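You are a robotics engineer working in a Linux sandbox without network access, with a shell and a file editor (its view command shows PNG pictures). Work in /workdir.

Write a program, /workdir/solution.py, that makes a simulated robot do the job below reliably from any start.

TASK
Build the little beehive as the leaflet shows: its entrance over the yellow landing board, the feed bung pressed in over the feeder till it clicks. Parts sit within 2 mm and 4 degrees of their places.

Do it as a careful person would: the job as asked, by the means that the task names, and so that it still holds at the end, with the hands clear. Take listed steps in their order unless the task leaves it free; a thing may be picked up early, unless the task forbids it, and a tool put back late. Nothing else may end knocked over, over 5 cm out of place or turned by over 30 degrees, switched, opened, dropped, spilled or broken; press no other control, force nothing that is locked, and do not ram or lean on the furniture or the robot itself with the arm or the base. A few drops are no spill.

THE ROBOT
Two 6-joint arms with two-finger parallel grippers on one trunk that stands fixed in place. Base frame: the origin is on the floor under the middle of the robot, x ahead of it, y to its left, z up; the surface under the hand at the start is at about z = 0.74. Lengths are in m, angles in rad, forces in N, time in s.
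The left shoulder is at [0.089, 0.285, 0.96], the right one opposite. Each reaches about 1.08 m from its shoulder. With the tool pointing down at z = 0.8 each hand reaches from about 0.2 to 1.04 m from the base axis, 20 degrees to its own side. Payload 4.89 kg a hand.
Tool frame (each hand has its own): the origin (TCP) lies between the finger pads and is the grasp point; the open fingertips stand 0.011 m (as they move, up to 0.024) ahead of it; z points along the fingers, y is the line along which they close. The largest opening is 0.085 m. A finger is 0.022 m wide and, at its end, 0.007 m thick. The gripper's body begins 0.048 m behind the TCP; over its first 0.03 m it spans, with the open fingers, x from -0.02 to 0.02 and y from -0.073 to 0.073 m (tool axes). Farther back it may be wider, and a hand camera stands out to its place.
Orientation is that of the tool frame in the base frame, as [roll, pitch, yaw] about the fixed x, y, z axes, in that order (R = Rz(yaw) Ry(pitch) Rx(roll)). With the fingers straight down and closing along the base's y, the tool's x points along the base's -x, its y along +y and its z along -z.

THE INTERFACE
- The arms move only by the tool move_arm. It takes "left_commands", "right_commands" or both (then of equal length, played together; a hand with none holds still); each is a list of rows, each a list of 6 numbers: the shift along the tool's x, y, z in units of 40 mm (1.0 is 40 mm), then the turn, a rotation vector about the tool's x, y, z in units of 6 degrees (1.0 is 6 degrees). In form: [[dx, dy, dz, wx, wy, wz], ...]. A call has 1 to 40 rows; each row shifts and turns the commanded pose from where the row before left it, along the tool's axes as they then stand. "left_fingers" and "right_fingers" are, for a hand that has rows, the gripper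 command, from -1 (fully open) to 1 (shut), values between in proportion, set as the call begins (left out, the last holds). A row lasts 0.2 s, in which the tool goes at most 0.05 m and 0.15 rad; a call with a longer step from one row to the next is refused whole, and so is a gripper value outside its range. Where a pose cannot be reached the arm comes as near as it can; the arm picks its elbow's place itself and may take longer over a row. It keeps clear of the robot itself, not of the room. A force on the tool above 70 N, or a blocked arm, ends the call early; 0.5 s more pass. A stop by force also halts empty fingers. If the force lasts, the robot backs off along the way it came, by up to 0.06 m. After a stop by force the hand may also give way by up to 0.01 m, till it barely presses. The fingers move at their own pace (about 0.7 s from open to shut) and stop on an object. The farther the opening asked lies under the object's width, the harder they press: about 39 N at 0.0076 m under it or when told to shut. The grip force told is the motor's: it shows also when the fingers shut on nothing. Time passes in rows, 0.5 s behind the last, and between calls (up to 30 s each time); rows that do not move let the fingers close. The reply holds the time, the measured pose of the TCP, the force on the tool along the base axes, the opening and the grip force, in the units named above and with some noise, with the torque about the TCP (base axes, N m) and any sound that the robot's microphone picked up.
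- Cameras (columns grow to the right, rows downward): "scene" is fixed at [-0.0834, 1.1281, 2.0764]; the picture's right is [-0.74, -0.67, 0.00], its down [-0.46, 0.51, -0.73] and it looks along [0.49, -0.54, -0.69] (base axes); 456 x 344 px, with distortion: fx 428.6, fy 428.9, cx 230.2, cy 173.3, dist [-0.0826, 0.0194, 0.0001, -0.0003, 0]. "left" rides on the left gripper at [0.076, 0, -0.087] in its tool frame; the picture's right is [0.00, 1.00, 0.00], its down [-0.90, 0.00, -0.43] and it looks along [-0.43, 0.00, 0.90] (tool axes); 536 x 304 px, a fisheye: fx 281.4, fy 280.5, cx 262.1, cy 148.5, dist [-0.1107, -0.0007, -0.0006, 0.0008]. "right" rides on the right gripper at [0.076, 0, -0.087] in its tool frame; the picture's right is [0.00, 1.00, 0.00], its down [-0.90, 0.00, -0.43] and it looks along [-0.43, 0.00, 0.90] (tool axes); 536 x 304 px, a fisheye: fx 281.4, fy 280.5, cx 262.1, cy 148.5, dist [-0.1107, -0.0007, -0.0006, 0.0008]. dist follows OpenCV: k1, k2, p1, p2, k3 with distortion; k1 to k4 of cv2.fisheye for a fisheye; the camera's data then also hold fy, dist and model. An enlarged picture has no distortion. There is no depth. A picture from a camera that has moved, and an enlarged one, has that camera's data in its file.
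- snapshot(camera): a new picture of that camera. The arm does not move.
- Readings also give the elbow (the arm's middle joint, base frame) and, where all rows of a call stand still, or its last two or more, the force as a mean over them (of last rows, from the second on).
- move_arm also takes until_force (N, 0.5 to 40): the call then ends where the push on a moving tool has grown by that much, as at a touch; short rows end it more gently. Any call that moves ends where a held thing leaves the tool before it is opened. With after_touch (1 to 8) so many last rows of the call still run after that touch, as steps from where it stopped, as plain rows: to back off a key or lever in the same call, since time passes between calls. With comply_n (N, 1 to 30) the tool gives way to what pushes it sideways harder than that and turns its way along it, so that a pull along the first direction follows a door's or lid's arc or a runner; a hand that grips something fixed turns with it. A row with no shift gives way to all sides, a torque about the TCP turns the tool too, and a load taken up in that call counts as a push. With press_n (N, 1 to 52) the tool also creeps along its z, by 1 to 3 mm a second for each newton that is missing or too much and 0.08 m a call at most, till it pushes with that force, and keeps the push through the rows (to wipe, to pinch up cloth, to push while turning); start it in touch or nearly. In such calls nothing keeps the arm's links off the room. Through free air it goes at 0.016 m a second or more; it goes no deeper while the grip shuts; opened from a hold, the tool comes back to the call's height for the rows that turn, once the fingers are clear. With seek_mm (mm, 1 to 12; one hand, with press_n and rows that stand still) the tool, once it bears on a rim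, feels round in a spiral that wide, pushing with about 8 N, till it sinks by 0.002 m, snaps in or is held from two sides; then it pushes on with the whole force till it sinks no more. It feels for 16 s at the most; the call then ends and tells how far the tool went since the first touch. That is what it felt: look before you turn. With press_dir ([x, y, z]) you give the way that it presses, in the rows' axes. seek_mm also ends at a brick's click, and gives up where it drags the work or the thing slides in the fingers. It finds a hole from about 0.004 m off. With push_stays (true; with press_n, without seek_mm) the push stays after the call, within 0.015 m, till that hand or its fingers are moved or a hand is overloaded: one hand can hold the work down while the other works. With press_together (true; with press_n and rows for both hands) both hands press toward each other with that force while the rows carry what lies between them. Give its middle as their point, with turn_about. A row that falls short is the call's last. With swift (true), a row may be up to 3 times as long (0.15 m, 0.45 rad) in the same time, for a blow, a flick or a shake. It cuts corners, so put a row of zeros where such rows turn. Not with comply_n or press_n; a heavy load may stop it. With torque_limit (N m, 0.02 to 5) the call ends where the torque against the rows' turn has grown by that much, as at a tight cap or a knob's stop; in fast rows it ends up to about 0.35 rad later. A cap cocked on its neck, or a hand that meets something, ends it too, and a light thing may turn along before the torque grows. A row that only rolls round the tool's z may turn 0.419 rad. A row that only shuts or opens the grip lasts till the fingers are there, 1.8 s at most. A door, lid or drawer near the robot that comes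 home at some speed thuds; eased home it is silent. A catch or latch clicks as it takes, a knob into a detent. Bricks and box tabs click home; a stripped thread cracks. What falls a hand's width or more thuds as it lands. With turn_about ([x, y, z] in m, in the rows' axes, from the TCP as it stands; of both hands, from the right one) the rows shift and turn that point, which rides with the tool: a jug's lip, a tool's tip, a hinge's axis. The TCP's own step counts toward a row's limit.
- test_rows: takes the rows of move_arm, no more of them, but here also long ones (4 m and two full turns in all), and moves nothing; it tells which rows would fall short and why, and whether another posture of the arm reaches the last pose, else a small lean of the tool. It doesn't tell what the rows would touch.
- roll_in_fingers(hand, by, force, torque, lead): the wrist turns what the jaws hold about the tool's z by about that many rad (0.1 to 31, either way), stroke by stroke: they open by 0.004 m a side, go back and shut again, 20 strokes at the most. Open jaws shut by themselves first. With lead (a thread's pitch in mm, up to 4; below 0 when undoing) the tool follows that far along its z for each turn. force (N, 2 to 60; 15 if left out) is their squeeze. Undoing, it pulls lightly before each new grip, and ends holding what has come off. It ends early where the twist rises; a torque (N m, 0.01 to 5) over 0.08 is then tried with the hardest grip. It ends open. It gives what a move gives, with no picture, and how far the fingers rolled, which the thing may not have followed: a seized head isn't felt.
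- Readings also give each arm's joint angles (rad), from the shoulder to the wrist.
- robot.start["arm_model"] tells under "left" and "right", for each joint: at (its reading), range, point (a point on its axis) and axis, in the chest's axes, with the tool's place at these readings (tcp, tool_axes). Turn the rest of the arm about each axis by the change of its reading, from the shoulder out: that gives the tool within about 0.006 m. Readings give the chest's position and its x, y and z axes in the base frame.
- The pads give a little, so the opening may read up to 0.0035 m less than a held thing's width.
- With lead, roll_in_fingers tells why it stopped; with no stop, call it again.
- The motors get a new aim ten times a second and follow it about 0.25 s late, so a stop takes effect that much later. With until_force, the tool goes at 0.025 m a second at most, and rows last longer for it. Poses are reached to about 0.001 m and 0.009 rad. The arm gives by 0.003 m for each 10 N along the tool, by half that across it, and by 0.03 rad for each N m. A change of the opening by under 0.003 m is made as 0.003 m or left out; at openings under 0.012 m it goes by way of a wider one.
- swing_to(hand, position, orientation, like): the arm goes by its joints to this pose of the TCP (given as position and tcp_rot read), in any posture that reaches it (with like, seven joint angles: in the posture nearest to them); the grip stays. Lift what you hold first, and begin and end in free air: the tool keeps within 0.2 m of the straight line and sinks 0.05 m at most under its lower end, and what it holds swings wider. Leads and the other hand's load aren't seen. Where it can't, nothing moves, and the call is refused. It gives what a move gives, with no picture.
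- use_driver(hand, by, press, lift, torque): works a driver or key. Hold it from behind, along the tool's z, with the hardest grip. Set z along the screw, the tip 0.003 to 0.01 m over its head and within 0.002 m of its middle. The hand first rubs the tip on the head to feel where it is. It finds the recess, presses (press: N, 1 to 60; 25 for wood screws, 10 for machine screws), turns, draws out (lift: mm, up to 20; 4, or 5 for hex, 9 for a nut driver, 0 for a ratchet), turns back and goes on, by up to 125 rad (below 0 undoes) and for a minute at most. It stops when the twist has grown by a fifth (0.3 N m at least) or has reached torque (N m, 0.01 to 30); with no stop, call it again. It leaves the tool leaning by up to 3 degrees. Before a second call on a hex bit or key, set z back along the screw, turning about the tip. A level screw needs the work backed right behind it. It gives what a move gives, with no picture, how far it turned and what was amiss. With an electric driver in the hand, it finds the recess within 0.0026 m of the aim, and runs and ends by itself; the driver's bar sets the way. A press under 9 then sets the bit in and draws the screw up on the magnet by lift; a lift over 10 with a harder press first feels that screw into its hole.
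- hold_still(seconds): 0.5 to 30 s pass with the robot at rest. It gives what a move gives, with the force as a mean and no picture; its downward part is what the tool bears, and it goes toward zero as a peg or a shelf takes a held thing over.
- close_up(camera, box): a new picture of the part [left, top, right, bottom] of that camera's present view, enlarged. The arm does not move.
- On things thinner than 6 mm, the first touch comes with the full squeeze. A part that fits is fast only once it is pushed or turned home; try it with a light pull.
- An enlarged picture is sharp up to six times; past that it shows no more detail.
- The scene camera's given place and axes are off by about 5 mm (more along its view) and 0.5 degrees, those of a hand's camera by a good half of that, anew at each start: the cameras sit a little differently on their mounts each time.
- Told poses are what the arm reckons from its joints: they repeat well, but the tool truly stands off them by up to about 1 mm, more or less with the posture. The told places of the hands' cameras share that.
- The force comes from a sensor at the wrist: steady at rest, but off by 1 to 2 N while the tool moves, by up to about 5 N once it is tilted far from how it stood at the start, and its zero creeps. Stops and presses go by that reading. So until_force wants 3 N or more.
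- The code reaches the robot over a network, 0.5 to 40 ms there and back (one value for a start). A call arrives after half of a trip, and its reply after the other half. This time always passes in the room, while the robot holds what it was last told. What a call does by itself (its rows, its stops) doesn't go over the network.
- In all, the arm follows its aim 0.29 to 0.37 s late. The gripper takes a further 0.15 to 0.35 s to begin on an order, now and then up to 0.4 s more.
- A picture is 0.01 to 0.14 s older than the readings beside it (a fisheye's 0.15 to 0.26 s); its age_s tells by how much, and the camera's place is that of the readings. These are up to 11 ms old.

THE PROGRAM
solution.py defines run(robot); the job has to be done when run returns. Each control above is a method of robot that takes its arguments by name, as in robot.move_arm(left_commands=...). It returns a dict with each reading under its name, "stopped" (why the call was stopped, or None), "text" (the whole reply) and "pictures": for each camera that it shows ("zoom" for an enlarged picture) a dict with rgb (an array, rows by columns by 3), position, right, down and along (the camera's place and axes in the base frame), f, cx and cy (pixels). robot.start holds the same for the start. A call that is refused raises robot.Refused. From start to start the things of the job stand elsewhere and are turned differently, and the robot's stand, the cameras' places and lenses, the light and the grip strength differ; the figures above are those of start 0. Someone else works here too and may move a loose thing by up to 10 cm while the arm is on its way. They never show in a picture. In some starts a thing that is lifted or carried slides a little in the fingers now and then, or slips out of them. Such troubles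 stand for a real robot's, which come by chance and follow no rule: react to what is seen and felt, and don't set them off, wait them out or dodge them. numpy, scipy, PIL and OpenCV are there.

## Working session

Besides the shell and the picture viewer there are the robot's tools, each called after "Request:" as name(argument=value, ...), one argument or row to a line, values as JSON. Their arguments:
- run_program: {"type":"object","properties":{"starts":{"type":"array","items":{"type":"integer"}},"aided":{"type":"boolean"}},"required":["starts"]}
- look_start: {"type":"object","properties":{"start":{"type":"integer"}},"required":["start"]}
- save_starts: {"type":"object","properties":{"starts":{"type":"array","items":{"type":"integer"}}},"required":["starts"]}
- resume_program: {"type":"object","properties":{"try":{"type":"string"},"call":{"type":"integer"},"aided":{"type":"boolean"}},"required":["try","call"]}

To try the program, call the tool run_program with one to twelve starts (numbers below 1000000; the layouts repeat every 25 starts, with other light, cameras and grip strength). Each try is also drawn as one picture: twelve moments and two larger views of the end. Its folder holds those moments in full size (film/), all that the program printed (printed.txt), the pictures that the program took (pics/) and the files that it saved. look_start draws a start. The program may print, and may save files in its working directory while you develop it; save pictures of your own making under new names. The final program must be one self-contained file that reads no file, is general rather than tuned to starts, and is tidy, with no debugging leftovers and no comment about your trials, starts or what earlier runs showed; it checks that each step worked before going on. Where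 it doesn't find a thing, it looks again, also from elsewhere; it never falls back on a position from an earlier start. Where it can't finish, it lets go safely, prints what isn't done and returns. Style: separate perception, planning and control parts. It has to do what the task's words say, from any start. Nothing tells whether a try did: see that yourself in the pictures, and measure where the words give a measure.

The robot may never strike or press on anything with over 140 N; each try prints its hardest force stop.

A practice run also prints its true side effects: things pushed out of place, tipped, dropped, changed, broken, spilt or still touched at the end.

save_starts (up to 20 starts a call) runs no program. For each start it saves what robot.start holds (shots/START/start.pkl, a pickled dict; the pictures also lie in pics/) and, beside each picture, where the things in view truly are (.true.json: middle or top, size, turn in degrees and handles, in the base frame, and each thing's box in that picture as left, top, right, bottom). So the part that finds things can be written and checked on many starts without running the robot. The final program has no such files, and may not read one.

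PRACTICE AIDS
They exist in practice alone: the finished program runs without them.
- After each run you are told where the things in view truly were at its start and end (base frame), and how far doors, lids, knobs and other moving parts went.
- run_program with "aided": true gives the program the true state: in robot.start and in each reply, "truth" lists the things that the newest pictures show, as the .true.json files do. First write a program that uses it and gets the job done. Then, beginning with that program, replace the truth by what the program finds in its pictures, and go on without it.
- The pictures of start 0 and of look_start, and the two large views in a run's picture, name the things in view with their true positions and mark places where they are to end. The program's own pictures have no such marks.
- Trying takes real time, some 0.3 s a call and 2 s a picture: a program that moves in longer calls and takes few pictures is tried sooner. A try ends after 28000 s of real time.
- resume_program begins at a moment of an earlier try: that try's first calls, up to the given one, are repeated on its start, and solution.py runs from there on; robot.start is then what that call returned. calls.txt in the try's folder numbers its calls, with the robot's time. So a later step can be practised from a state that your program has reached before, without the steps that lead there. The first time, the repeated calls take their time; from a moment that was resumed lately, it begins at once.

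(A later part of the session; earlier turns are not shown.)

Request:
run_program(
  starts=[117,118,119,120,121,122,123,124,125,126],
  aided=false,
)

```text
start 117: the program ran to its end; ended at 810 s after 448 calls; force stops 0; side effects: none; picture: runs/036_start117/film.png
truly, at the start (base frame, m): hive floor middle [0.815, -0.029, 0.75], turned -81.0 degrees; mesh screen middle [0.66, -0.122, 0.749], turned 90.0 degrees; hive body middle [1.085, 0.122, 0.795], turned -34.0 degrees; entrance slide middle [0.675, 0.372, 0.745], turned -147.0 degrees; division board middle [0.779, 0.206, 0.796], turned -118.0 degrees; wax frame middle [0.843, 0.329, 0.788], turned -118.0 degrees; wax frame middle [0.822, 0.288, 0.788], turned -118.0 degrees; wax frame middle [0.8, 0.247, 0.788], turned -118.0 degrees; fondant feeder middle [0.669, 0.01, 0.788], turned -169.0 degrees; crown board middle [0.69, -0.315, 0.755], turned -90.0 degrees; cell plug middle [0.593, -0.456, 0.757], turned 155.0 degrees; hive roof middle [0.869, -0.349, 0.764], turned -100.0 degrees; feed bung middle [0.611, -0.521, 0.753], turned -71.0 degrees; bung block middle [0.695, -0.475, 0.752], turned -90.0 degrees; frame rack middle [0.82, 0.284, 0.751], turned -118.0 degrees
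truly, at the end (base frame, m): hive floor middle [0.721, 0.044, 0.75], turned -105.0 degrees; mesh screen middle [0.746, 0.064, 0.763], turned 75.0 degrees; hive body middle [0.734, 0.04, 0.809], turned -105.0 degrees; entrance slide middle [0.675, 0.108, 0.791], turned -105.0 degrees; division board middle [0.73, 0.003, 0.808], turned -105.0 degrees; wax frame middle [0.755, 0.099, 0.817], turned -105.0 degrees; wax frame middle [0.746, 0.064, 0.817], turned -105.0 degrees; wax frame middle [0.737, 0.029, 0.817], turned -105.0 degrees; fondant feeder middle [0.723, -0.023, 0.808], turned -104.0 degrees; crown board middle [0.739, 0.039, 0.875], turned -105.0 degrees; cell plug middle [0.75, 0.082, 0.87], turned 139.0 degrees; hive roof middle [0.738, 0.039, 0.892], turned -105.0 degrees; feed bung middle [0.724, -0.019, 0.875], turned -86.0 degrees; bung block middle [0.695, -0.475, 0.752], turned -90.0 degrees
Trying again, as the fingers met something on their way to the floor
Trying again, as the floor has moved
The hive is built.

start 118: the program ran to its end; ended at 972 s after 530 calls; force stops 0; side effects: none; picture: runs/036_start118/film.png
truly, at the start (base frame, m): hive floor middle [0.9, 0.02, 0.75], turned -18.0 degrees; mesh screen middle [0.725, -0.066, 0.749], turned -82.0 degrees; hive body middle [0.979, 0.289, 0.795], turned 139.0 degrees; entrance slide middle [0.685, 0.39, 0.755], turned -159.0 degrees; division board middle [0.717, 0.186, 0.796], turned -91.0 degrees; wax frame middle [0.719, 0.324, 0.788], turned -91.0 degrees; wax frame middle [0.718, 0.278, 0.788], turned -91.0 degrees; wax frame middle [0.718, 0.232, 0.788], turned -91.0 degrees; fondant feeder middle [0.721, 0.096, 0.788], turned 0.0 degrees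; crown board middle [0.723, -0.239, 0.755], turned 94.0 degrees; cell plug middle [0.665, -0.375, 0.757], turned 37.0 degrees; hive roof middle [0.936, -0.226, 0.764], turned -93.0 degrees; feed bung middle [0.792, -0.51, 0.753], turned -132.0 degrees; frame rack middle [0.718, 0.274, 0.751], turned -91.0 degrees; bung block middle [0.745, -0.425, 0.752], turned -90.0 degrees
truly, at the end (base frame, m): hive floor middle [0.76, -0.019, 0.75], turned 0.0 degrees; mesh screen middle [0.734, 0.0, 0.763], turned 180.0 degrees; hive body middle [0.76, -0.006, 0.809], turned 0.0 degrees; entrance slide middle [0.71, -0.079, 0.791], turned 0.0 degrees; division board middle [0.797, -0.001, 0.808], turned 180.0 degrees; wax frame middle [0.699, -0.001, 0.817], turned 180.0 degrees; wax frame middle [0.734, 0.001, 0.817], turned 180.0 degrees; wax frame middle [0.77, -0.001, 0.817], turned 180.0 degrees; fondant feeder middle [0.826, 0.0, 0.808], turned 0.0 degrees; crown board middle [0.76, 0.0, 0.875], turned 0.0 degrees; cell plug middle [0.716, 0.0, 0.87], turned 37.0 degrees; hive roof middle [0.76, 0.0, 0.892], turned 180.0 degrees; feed bung middle [0.82, 0.0, 0.875], turned -133.0 degrees; frame rack middle [0.718, 0.274, 0.751], turned -91.0 degrees; bung block middle [0.745, -0.425, 0.752], turned -90.0 degrees
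Trying again, as the entrance slide is not where it seemed to be
Trying again, as the feeder slipped out of the fingers
Trying again, as the roof slipped out of the fingers
The hive is built.

start 119: the program ran to its end; ended at 922 s after 487 calls; force stops 0; side effects: none; picture: runs/036_start119/film.png
truly, at the start (base frame, m): hive floor middle [0.907, -0.029, 0.75], turned 146.0 degrees; mesh screen middle [0.715, -0.122, 0.749], turned -98.0 degrees; hive body middle [1.105, 0.187, 0.795], turned 179.0 degrees; entrance slide middle [0.875, 0.398, 0.745], turned 180.0 degrees; division board middle [0.735, 0.132, 0.796], turned -90.0 degrees; wax frame middle [0.735, 0.27, 0.788], turned -90.0 degrees; wax frame middle [0.735, 0.224, 0.788], turned -90.0 degrees; wax frame middle [0.735, 0.178, 0.788], turned -90.0 degrees; fondant feeder middle [0.695, 0.01, 0.788], turned -161.0 degrees; crown board middle [0.723, -0.298, 0.755], turned 85.0 degrees; cell plug middle [0.701, -0.516, 0.757], turned 45.0 degrees; hive roof middle [0.937, -0.297, 0.764], turned 9.0 degrees; feed bung middle [0.723, -0.566, 0.753], turned 2.0 degrees; frame rack middle [0.735, 0.22, 0.751], turned -90.0 degrees; bung block middle [0.745, -0.475, 0.752], turned -90.0 degrees
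truly, at the end (base frame, m): hive floor middle [0.76, -0.018, 0.75], turned 0.0 degrees; mesh screen middle [0.734, 0.001, 0.763], turned -180.0 degrees; hive body middle [0.761, -0.004, 0.809], turned 0.0 degrees; entrance slide middle [0.71, -0.078, 0.791], turned 0.0 degrees; division board middle [0.797, 0.001, 0.808], turned -180.0 degrees; wax frame middle [0.699, 0.0, 0.817], turned -180.0 degrees; wax frame middle [0.735, 0.0, 0.817], turned -180.0 degrees; wax frame middle [0.771, 0.001, 0.817], turned -180.0 degrees; fondant feeder middle [0.826, 0.002, 0.808], turned -180.0 degrees; crown board middle [0.761, 0.002, 0.875], turned 0.0 degrees; cell plug middle [0.717, 0.001, 0.87], turned 45.0 degrees; hive roof middle [0.762, 0.001, 0.892], turned 0.0 degrees; feed bung middle [0.821, 0.002, 0.875], turned 2.0 degrees; bung block middle [0.745, -0.475, 0.752], turned -90.0 degrees; frame rack middle [0.735, 0.22, 0.751], turned -90.0 degrees
Trying again, as the entrance slide slipped out of the fingers
The hive is built.

start 120: the program ran to its end; ended at 1034 s after 564 calls; force stops 0; side effects: none; picture: runs/036_start120/film.png
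truly, at the start (base frame, m): hive floor middle [0.89, -0.012, 0.75], turned 39.0 degrees; mesh screen middle [0.633, -0.018, 0.749], turned 6.0 degrees; hive body middle [0.923, 0.353, 0.795], turned -81.0 degrees; entrance slide middle [0.74, 0.412, 0.745], turned 93.0 degrees; division board middle [0.694, 0.178, 0.796], turned -85.0 degrees; wax frame middle [0.683, 0.316, 0.788], turned -85.0 degrees; wax frame middle [0.687, 0.27, 0.788], turned -85.0 degrees; wax frame middle [0.691, 0.224, 0.788], turned -85.0 degrees; fondant feeder middle [0.691, 0.087, 0.788], turned -88.0 degrees; crown board middle [0.667, -0.28, 0.755], turned -91.0 degrees; cell plug middle [0.653, -0.493, 0.757], turned 173.0 degrees; hive roof middle [0.925, -0.365, 0.764], turned 84.0 degrees; feed bung middle [0.769, -0.502, 0.753], turned 87.0 degrees; bung block middle [0.695, -0.425, 0.752], turned -90.0 degrees; frame rack middle [0.687, 0.266, 0.751], turned -85.0 degrees
truly, at the end (base frame, m): hive floor middle [0.7, -0.058, 0.75], turned 0.0 degrees; mesh screen middle [0.673, -0.039, 0.763], turned 0.0 degrees; hive body middle [0.699, -0.045, 0.809], turned -1.0 degrees; entrance slide middle [0.649, -0.118, 0.791], turned -1.0 degrees; division board middle [0.736, -0.04, 0.808], turned -1.0 degrees; wax frame middle [0.638, -0.039, 0.817], turned -1.0 degrees; wax frame middle [0.673, -0.04, 0.817], turned -1.0 degrees; wax frame middle [0.71, -0.04, 0.817], turned 0.0 degrees; fondant feeder middle [0.765, -0.041, 0.808], turned -1.0 degrees; crown board middle [0.7, -0.039, 0.875], turned -1.0 degrees; cell plug middle [0.656, -0.039, 0.87], turned 172.0 degrees; hive roof middle [0.7, -0.039, 0.892], turned -1.0 degrees; feed bung middle [0.76, -0.04, 0.875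], turned 86.0 degrees; bung block middle [0.695, -0.425, 0.752], turned -90.0 degrees; frame rack middle [0.687, 0.266, 0.751], turned -85.0 degrees
Trying again, as the mesh screen slipped out of the fingers
Trying again, as the mesh screen slipped out of the fingers
Trying again, as the mesh screen slipped out of the fingers
Trying again, as the body slipped out of the fingers
The hive is built.

start 121: the program ran to its end; ended at 749 s after 425 calls; force stops 0; side effects: none; picture: runs/036_start121/film.png
truly, at the start (base frame, m): hive floor middle [0.872, 0.169, 0.75], turned 102.0 degrees; mesh screen middle [0.673, 0.087, 0.749], turned 128.0 degrees; hive body middle [0.888, 0.403, 0.795], turned -2.0 degrees; entrance slide middle [0.657, 0.604, 0.745], turned 144.0 degrees; division board middle [0.691, 0.326, 0.796], turned -94.0 degrees; wax frame middle [0.701, 0.464, 0.788], turned -94.0 degrees; wax frame middle [0.697, 0.418, 0.788], turned -94.0 degrees; wax frame middle [0.694, 0.372, 0.788], turned -94.0 degrees; fondant feeder middle [0.688, 0.209, 0.788], turned -67.0 degrees; crown board middle [0.69, -0.115, 0.755], turned -90.0 degrees; cell plug middle [0.588, 0.019, 0.757], turned 144.0 degrees; hive roof middle [0.891, -0.204, 0.764], turned -107.0 degrees; feed bung middle [0.725, -0.304, 0.753], turned 100.0 degrees; frame rack middle [0.697, 0.414, 0.751], turned -94.0 degrees; bung block middle [0.666, -0.27, 0.752], turned -81.0 degrees
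truly, at the end (base frame, m): hive floor middle [0.704, -0.099, 0.75], turned 15.0 degrees; hive body middle [0.701, -0.086, 0.809], turned 15.0 degrees; entrance slide middle [0.671, -0.17, 0.791], turned 15.0 degrees; wax frame middle [0.64, -0.096, 0.817], turned -166.0 degrees; fondant feeder middle [0.762, -0.063, 0.808], turned 13.0 degrees; crown board middle [0.7, -0.079, 0.875], turned 15.0 degrees; cell plug middle [0.657, -0.09, 0.87], turned 159.0 degrees; hive roof middle [0.7, -0.079, 0.892], turned -166.0 degrees; feed bung middle [0.758, -0.064, 0.875], turned 145.0 degrees; bung block middle [0.666, -0.27, 0.752], turned -81.0 degrees; frame rack middle [0.697, 0.414, 0.751], turned -94.0 degrees
The hive is built.

start 122: the program ran to its end; ended at 872 s after 495 calls; force stops 0; side effects: none; picture: runs/036_start122/film.png
truly, at the start (base frame, m): hive floor middle [0.966, -0.007, 0.75], turned 94.0 degrees; mesh screen middle [0.807, -0.132, 0.749], turned -87.0 degrees; hive body middle [0.942, 0.307, 0.795], turned 133.0 degrees; entrance slide middle [0.676, 0.387, 0.745], turned -60.0 degrees; division board middle [0.728, 0.159, 0.796], turned -91.0 degrees; wax frame middle [0.731, 0.297, 0.788], turned -91.0 degrees; wax frame middle [0.73, 0.251, 0.788], turned -91.0 degrees; wax frame middle [0.729, 0.205, 0.788], turned -91.0 degrees; fondant feeder middle [0.729, 0.062, 0.788], turned 27.0 degrees; crown board middle [0.773, -0.303, 0.755], turned -89.0 degrees; cell plug middle [0.659, -0.419, 0.757], turned 123.0 degrees; hive roof middle [0.96, -0.291, 0.764], turned -89.0 degrees; feed bung middle [0.868, -0.529, 0.753], turned 32.0 degrees; frame rack middle [0.73, 0.247, 0.751], turned -91.0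 degrees; bung block middle [0.866, -0.485, 0.752], turned -93.0 degrees
truly, at the end (base frame, m): hive floor middle [0.76, -0.019, 0.75], turned 0.0 degrees; hive body middle [0.76, -0.006, 0.809], turned -1.0 degrees; entrance slide middle [0.709, -0.079, 0.791], turned -1.0 degrees; wax frame middle [0.734, 0.0, 0.817], turned 179.0 degrees; crown board middle [0.76, -0.001, 0.875], turned -1.0 degrees; cell plug middle [0.715, -0.001, 0.87], turned 57.0 degrees; hive roof middle [0.761, 0.0, 0.892], turned 179.0 degrees; feed bung middle [0.82, -0.001, 0.875], turned -30.0 degrees; frame rack middle [0.73, 0.247, 0.751], turned -91.0 degrees
Trying again, as the fingers missed the cell plug
Trying again, as the cell plug has moved
Trying again, as the cell plug has moved
The hive is built.

start 123: the program ran to its end; ended at 884 s after 508 calls; force stops 0; side effects: none; picture: runs/036_start123/film.png
truly, at the start (base frame, m): hive floor middle [0.993, 0.166, 0.75], turned 142.0 degrees; mesh screen middle [0.744, 0.031, 0.749], turned -59.0 degrees; hive body middle [0.95, 0.422, 0.795], turned -23.0 degrees; entrance slide middle [0.713, 0.583, 0.745], turned -50.0 degrees; division board middle [0.735, 0.282, 0.796], turned -90.0 degrees; wax frame middle [0.735, 0.42, 0.788], turned -90.0 degrees; wax frame middle [0.735, 0.374, 0.788], turned -90.0 degrees; wax frame middle [0.735, 0.328, 0.788], turned -90.0 degrees; fondant feeder middle [0.745, 0.16, 0.788], turned 177.0 degrees; crown board middle [0.729, -0.153, 0.755], turned -84.0 degrees; cell plug middle [0.824, -0.391, 0.757], turned 85.0 degrees; hive roof middle [0.945, -0.165, 0.764], turned -83.0 degrees; feed bung middle [0.827, -0.336, 0.753], turned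 -8.0 degrees; frame rack middle [0.735, 0.37, 0.751], turned -90.0 degrees; bung block middle [0.745, -0.325, 0.752], turned -90.0 degrees
truly, at the end (base frame, m): hive floor middle [0.759, 0.082, 0.75], turned 90.0 degrees; hive body middle [0.745, 0.082, 0.809], turned 90.0 degrees; wax frame middle [0.741, 0.02, 0.817], turned -89.0 degrees; fondant feeder middle [0.738, 0.147, 0.808], turned 90.0 degrees; crown board middle [0.74, 0.082, 0.875], turned 91.0 degrees; cell plug middle [0.74, 0.038, 0.87], turned 84.0 degrees; hive roof middle [0.74, 0.083, 0.892], turned -90.0 degrees; feed bung middle [0.74, 0.142, 0.875], turned 83.0 degrees; frame rack middle [0.735, 0.37, 0.751], turned -90.0 degrees; bung block middle [0.745, -0.325, 0.752], turned -90.0 degrees
Trying again, as the fingers met something on their way to the floor
Trying again, as the floor has moved
The hive is built.

start 124: the program ran to its end; ended at 929 s after 517 calls; force stops 0; side effects: none; picture: runs/036_start124/film.png
truly, at the start (base frame, m): hive floor middle [0.927, -0.019, 0.75], turned -64.0 degrees; mesh screen middle [0.699, -0.116, 0.749], turned 95.0 degrees; hive body middle [0.948, 0.296, 0.795], turned 65.0 degrees; entrance slide middle [0.727, 0.429, 0.745], turned -172.0 degrees; division board middle [0.748, 0.172, 0.796], turned -83.0 degrees; wax frame middle [0.732, 0.309, 0.788], turned -83.0 degrees; wax frame middle [0.737, 0.263, 0.788], turned -83.0 degrees; wax frame middle [0.743, 0.218, 0.788], turned -83.0 degrees; fondant feeder middle [0.709, 0.032, 0.788], turned -32.0 degrees; crown board middle [0.748, -0.286, 0.755], turned -88.0 degrees; cell plug middle [0.827, -0.549, 0.757], turned -137.0 degrees;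 hive roof middle [0.941, -0.281, 0.764], turned -88.0 degrees; feed bung middle [0.77, -0.12, 0.753], turned -16.0 degrees; frame rack middle [0.738, 0.259, 0.751], turned -83.0 degrees; bung block middle [0.745, -0.425, 0.752], turned -90.0 degrees
truly, at the end (base frame, m): hive floor middle [0.762, -0.001, 0.75], turned -90.0 degrees; mesh screen middle [0.781, 0.025, 0.763], turned 90.0 degrees; hive body middle [0.776, -0.001, 0.809], turned -90.0 degrees; entrance slide middle [0.702, 0.049, 0.791], turned -90.0 degrees; division board middle [0.781, -0.038, 0.808], turned -90.0 degrees; wax frame middle [0.783, 0.061, 0.817], turned -90.0 degrees; wax frame middle [0.782, 0.025, 0.817], turned -90.0 degrees; wax frame middle [0.781, -0.012, 0.817], turned -90.0 degrees; fondant feeder middle [0.782, -0.067, 0.808], turned -91.0 degrees; crown board middle [0.782, -0.002, 0.875], turned -90.0 degrees; cell plug middle [0.782, 0.042, 0.87], turned -137.0 degrees; hive roof middle [0.782, -0.003, 0.892], turned -90.0 degrees; feed bung middle [0.782, -0.062, 0.875], turned -16.0 degrees; bung block middle [0.745, -0.425, 0.752], turned -90.0 degrees; frame rack middle [0.738, 0.259, 0.751], turned -83.0 degrees
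The hive is built.

start 125: the program ran to its end; ended at 789 s after 425 calls; force stops 0; side effects: none; picture: runs/036_start125/film.png
truly, at the start (base frame, m): hive floor middle [0.947, 0.124, 0.75], turned -86.0 degrees; mesh screen middle [0.851, -0.079, 0.749], turned -163.0 degrees; hive body middle [0.916, 0.444, 0.795], turned 144.0 degrees; entrance slide middle [0.696, 0.568, 0.745], turned 27.0 degrees; division board middle [0.685, 0.244, 0.796], turned -94.0 degrees; wax frame middle [0.694, 0.381, 0.788], turned -94.0 degrees; wax frame middle [0.691, 0.335, 0.788], turned -94.0 degrees; wax frame middle [0.688, 0.29, 0.788], turned -94.0 degrees; fondant feeder middle [0.682, 0.034, 0.788], turned 93.0 degrees; crown board middle [0.693, -0.131, 0.755], turned -89.0 degrees; cell plug middle [0.611, -0.269, 0.757], turned -145.0 degrees; hive roof middle [0.883, -0.262, 0.764], turned -79.0 degrees; feed bung middle [0.722, -0.414, 0.753], turned -74.0 degrees; frame rack middle [0.691, 0.331, 0.751], turned -94.0 degrees; bung block middle [0.695, -0.325, 0.752], turned -90.0 degrees
truly, at the end (base frame, m): hive floor middle [0.7, 0.079, 0.75], turned -90.0 degrees; hive body middle [0.714, 0.079, 0.809], turned -90.0 degrees; entrance slide middle [0.64, 0.13, 0.791], turned -90.0 degrees; wax frame middle [0.72, 0.106, 0.817], turned -90.0 degrees; crown board middle [0.719, 0.079, 0.875], turned -90.0 degrees; cell plug middle [0.719, 0.123, 0.87], turned -143.0 degrees; hive roof middle [0.72, 0.078, 0.892], turned -91.0 degrees; feed bung middle [0.719, 0.019, 0.875], turned -75.0 degrees; bung block middle [0.695, -0.325, 0.752], turned -90.0 degrees; frame rack middle [0.691, 0.331, 0.751], turned -94.0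 degrees
The hive is built.

start 126: the program ran to its end; ended at 816 s after 445 calls; force stops 0; side effects: none; picture: runs/036_start126/film.png
truly, at the start (base frame, m): hive floor middle [0.883, 0.086, 0.75], turned 180.0 degrees; mesh screen middle [0.709, -0.02, 0.749], turned 8.0 degrees; hive body middle [0.954, 0.357, 0.795], turned -34.0 degrees; entrance slide middle [0.747, 0.551, 0.745], turned 7.0 degrees; division board middle [0.739, 0.229, 0.796], turned -86.0 degrees; wax frame middle [0.731, 0.367, 0.788], turned -86.0 degrees; wax frame middle [0.734, 0.321, 0.788], turned -86.0 degrees; wax frame middle [0.736, 0.275, 0.788], turned -86.0 degrees; fondant feeder middle [0.723, 0.084, 0.788], turned -12.0 degrees; crown board middle [0.72, -0.193, 0.755], turned -90.0 degrees; cell plug middle [0.691, -0.333, 0.757], turned 173.0 degrees; hive roof middle [0.923, -0.208, 0.764], turned -95.0 degrees; feed bung middle [0.684, -0.425, 0.753], turned 81.0 degrees; frame rack middle [0.734, 0.317, 0.751], turned -86.0 degrees; bung block middle [0.745, -0.375, 0.752], turned -90.0 degrees
truly, at the end (base frame, m): hive floor middle [0.76, 0.021, 0.75], turned 0.0 degrees; mesh screen middle [0.733, 0.039, 0.763], turned 0.0 degrees; hive body middle [0.76, 0.034, 0.809], turned 0.0 degrees; entrance slide middle [0.71, -0.04, 0.791], turned 0.0 degrees; division board middle [0.796, 0.041, 0.808], turned 0.0 degrees; wax frame middle [0.698, 0.04, 0.817], turned 0.0 degrees; wax frame middle [0.734, 0.039, 0.817], turned 0.0 degrees; wax frame middle [0.77, 0.04, 0.817], turned 0.0 degrees; fondant feeder middle [0.826, 0.041, 0.808], turned 0.0 degrees; crown board middle [0.76, 0.04, 0.875], turned 0.0 degrees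; cell plug middle [0.716, 0.04, 0.87], turned 173.0 degrees; hive roof middle [0.761, 0.041, 0.892], turned 180.0 degrees; feed bung middle [0.82, 0.04, 0.875], turned 81.0 degrees; bung block middle [0.745, -0.375, 0.752], turned -90.0 degrees; frame rack middle [0.734, 0.317, 0.751], turned -86.0 degrees
The hive is built.
```

```bash
cd /workdir; md5sum solution.py; wc -l solution.py; python3 -m py_compile solution.py && echo compiled; ls runs | tail -12; ls runs/036_start123 | head; grep -n -i -E "open\(|pickle|truth|\.json|imwrite|np\.save|start [0-9]" solution.py | head
```

```text
21b667fbc32e03088c528a685a211a52  solution.py
2575 solution.py
compiled
034_start106
035_start105
036_start117
036_start118
036_start119
036_start120
036_start121
036_start122
036_start123
036_start124
036_start125
036_start126
calls.txt
film
film.png
pics
printed.txt
solution.py
```

View /workdir/runs/036_start123/film.png

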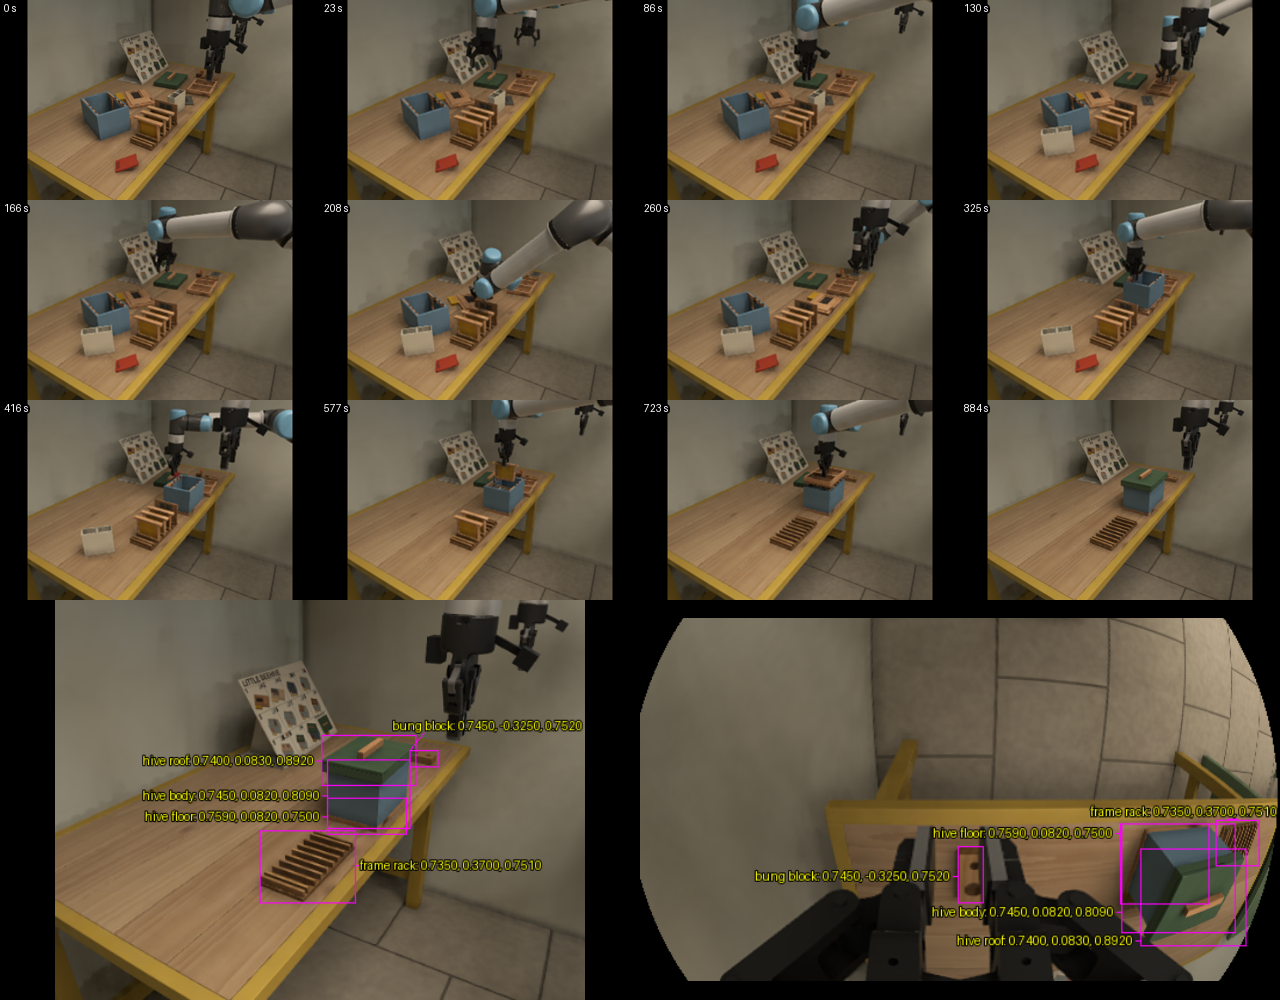

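View /workdir/runs/036_start120/film.png

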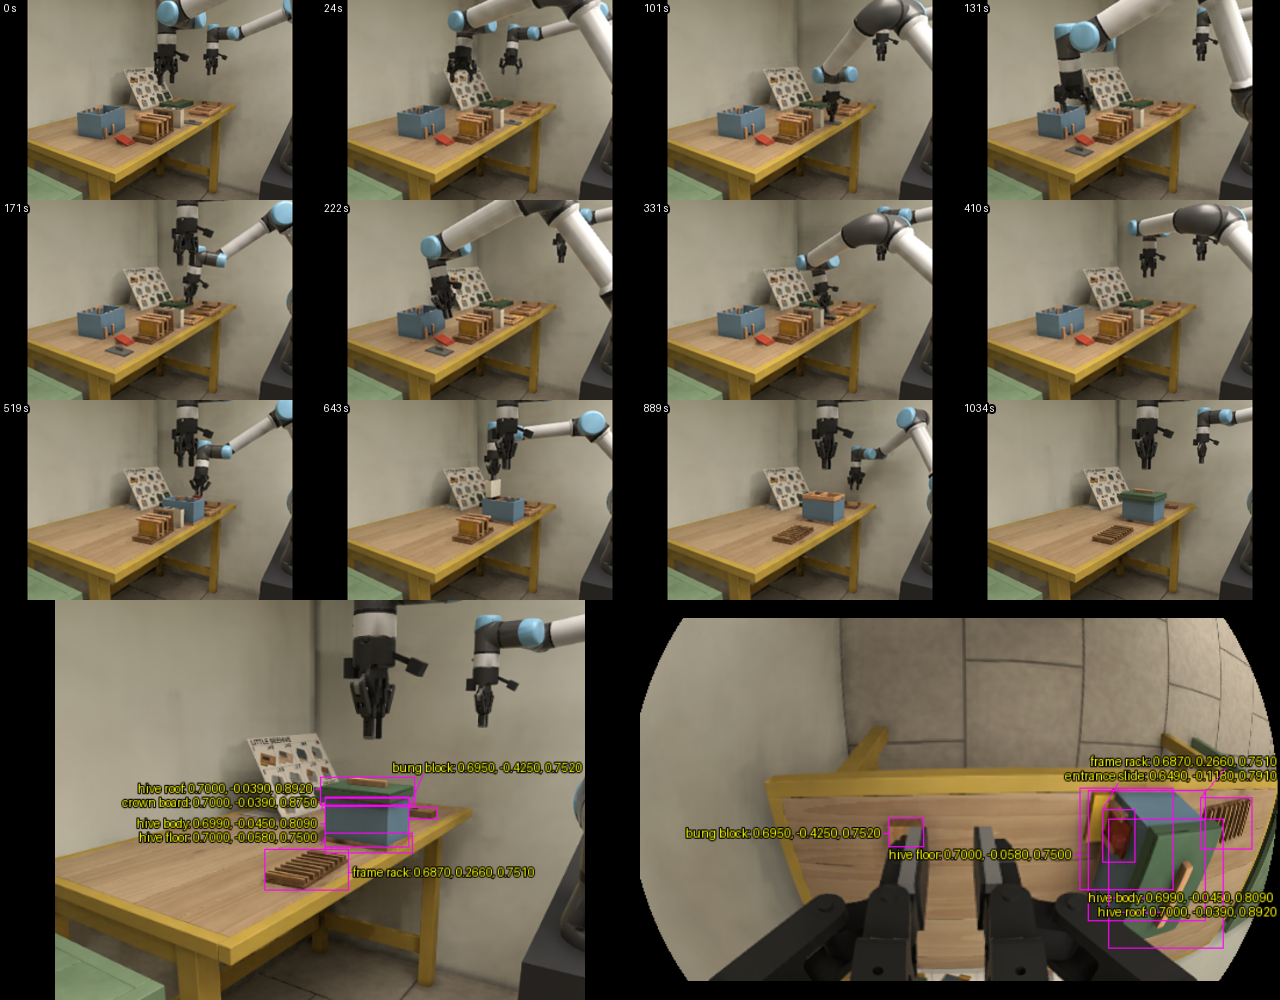

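```bash
cd /workdir; for s in 117 118 119 120 121 122 123 124 125 126; do echo "== $s $(md5sum < runs/036_start$s/solution.py | cut -c1-8) clicks: $(grep -c -i click runs/036_start$s/calls.txt)"; cat runs/036_start$s/printed.txt | cut -c1-170 | tail -25; done
```

```text
== 117 21b667fb clicks: 0
Trying again, as the fingers met something on their way to the floor
Trying again, as the floor has moved
The hive is built.
== 118 21b667fb clicks: 0
Trying again, as the entrance slide is not where it seemed to be
Trying again, as the feeder slipped out of the fingers
Trying again, as the roof slipped out of the fingers
The hive is built.
== 119 21b667fb clicks: 0
Trying again, as the entrance slide slipped out of the fingers
The hive is built.
== 120 21b667fb clicks: 0
Trying again, as the mesh screen slipped out of the fingers
Trying again, as the mesh screen slipped out of the fingers
Trying again, as the mesh screen slipped out of the fingers
Trying again, as the body slipped out of the fingers
The hive is built.
== 121 21b667fb clicks: 0
The hive is built.
== 122 21b667fb clicks: 0
Trying again, as the fingers missed the cell plug
Trying again, as the cell plug has moved
Trying again, as the cell plug has moved
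The hive is built.
== 123 21b667fb clicks: 0
Trying again, as the fingers met something on their way to the floor
Trying again, as the floor has moved
The hive is built.
== 124 21b667fb clicks: 0
The hive is built.
== 125 21b667fb clicks: 0
The hive is built.
== 126 21b667fb clicks: 0
The hive is built.
```

```bash
cd /workdir; grep -n -i "click" solution.py; head -3 runs/036_start120/calls.txt | cut -c1-200; echo; grep -n "The hive is built" -B25 solution.py | tail -45
```

```text
480:    aside while it is measured. One that `clicks` has to be pressed home. One in a `roomy` seat is not guided
489:    clicks: bool = False
506:    Step(FEED_BUNG, CROWN_BOARD, (60.2, 0, 1), 11, clicks=True),
1954:        self.clicks = 0
1983:            self.clicks += any(sound in str(self.state.get("heard")) for sound in ("snap", "click"))
2350:        seated = depth / 2 if step.clicks else 1.5 * MM if move.drop else np.clip(depth / 10, 2 * MM, doubt)
2406:        self.clicks_before = 0
2533:        return not step.clicks or self.click_home(*self.placed[step])
2556:        self.clicks_before = self.arms.clicks
2563:    def click_home(self, thing, hand):
2564:        """Presses the thing until it has clicked and is down in its seat."""
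2567:            if self.arms.clicks > self.clicks_before and abs(proud) < 4 * MM:
2570:            raise Mishap(f"the {thing.kind.name} doesn't click home", thing)
1 1.9 s move_arm
2 3.0 s hold_still
3 3.0 s snapshot

2391-# Control: the job
2392-# ======================================================================================
2393-
2394-TRIES, SEARCHES = 16, 8
2395-EASY_MOVE = 4.0
2396-
2397-
2398-class Builder:
2399-    """Works through the leaflet. After a mishap it makes the hands free, looks again and plans anew."""
2400-
2401-    def __init__(self, robot):
2402-        self.arms, self.scene = Arms(robot), Scene()
2403-        self.planner = Planner(self.scene)
2404-        self.skills = Skills(self.arms, self.scene, self.planner)
2405-        self.placed = {}
2406-        self.clicks_before = 0
2407-
2408-    def build(self):
2409-        """Does the whole job, or as much of it as can be done."""
2410-        jobs = [("finding the parts", self.take_stock), ("placing the floor", self.place_floor)]
2411-        jobs += [(f"fitting the {step.kind.name}", functools.partial(self.do_step, step)) for step in STEPS]
2412-        try:
2413-            while jobs:
2414-                self.persist(jobs[0][1])
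2415-                del jobs[0]
2416:            print("The hive is built.")
```

```bash
cd /workdir; sed -n 2520,2575p solution.py; md5sum solution.py
```

```text
        if step not in self.placed or not self.placed[step][0].built:
            goals = step.goals(self.scene.of(step.host)[0].pose)
            thing = min((thing for thing in self.scene.of(step.kind) if thing.loose),
                        key=lambda thing: (distance(thing.pose, goals[0]) > 0.06, not self.planner.pickups(thing)))
            goal = min(goals, key=lambda goal: turn_between(goal, thing.pose))
            fell_into_seat = distance(thing.pose, goal) < 3 * MM and turn_between(thing.pose, goal) < 3 * DEG
            if fell_into_seat and thing.kind is WAX_FRAME:
                thing.pose, thing.built, self.placed[step] = goal, True, (thing, None)
                return True
            moves = self.prepare(thing, goals, step)
            if not moves:
                return False
            self.build_in(thing, step, *moves)
        return not step.clicks or self.click_home(*self.placed[step])

    def prepare(self, thing, goals, step):
        """The moves that take the thing and that put it in. None if it had to be moved to a better place first."""
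        move = self.planner.transfer(thing, goals, step)
        if (not move or move.cost > EASY_MOVE) and self.pull_nearer(thing):
            return None
        moves = (move, move) if move else self.planner.hand_over(thing, goals, step)
        if not moves:
            move = self.planner.set_aside(thing, lambda: self.planner.transfer(thing, goals, step))
            self.shift(thing, move or self.planner.set_aside(thing))
        return moves

    def build_in(self, thing, step, taking, putting):
        host, hand = self.scene.of(step.host)[0], putting.hand
        seat = inverse(host.pose) @ putting.goal
        thing.seat, hides_host = putting.goal, step.covers or putting.grip.cost > EASY_MOVE
        if hides_host and gap(thing.shape, thing.pose, host.shape, host.pose) > 5 * MM:
            self.skills.look_over(hand, host, putting.goal @ putting.grip.tool, WIDEST)
        self.skills.take(thing, taking)
        self.skills.lift(taking.hand)
        if taking is not putting:
            self.skills.pass_over(taking, putting)
        self.clicks_before = self.arms.clicks
        goal = self.skills.fit_in(dataclasses.replace(putting, goal=host.pose @ seat), step, host)
        self.skills.let_go(hand, putting.grip.width + LET_GO)
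        thing.pose, thing.built = goal, True
        self.placed[step] = thing, hand
        self.skills.inspect(hand, thing)

    def click_home(self, thing, hand):
        """Presses the thing until it has clicked and is down in its seat."""
        for force in (34, 40):
            proud = self.skills.press_home(hand, thing, force)
            if self.arms.clicks > self.clicks_before and abs(proud) < 4 * MM:
                return True
        if abs(proud) > 1.5 * MM:
            raise Mishap(f"the {thing.kind.name} doesn't click home", thing)
        return True


def run(robot):
    Builder(robot).build()
21b667fbc32e03088c528a685a211a52  solution.py
```

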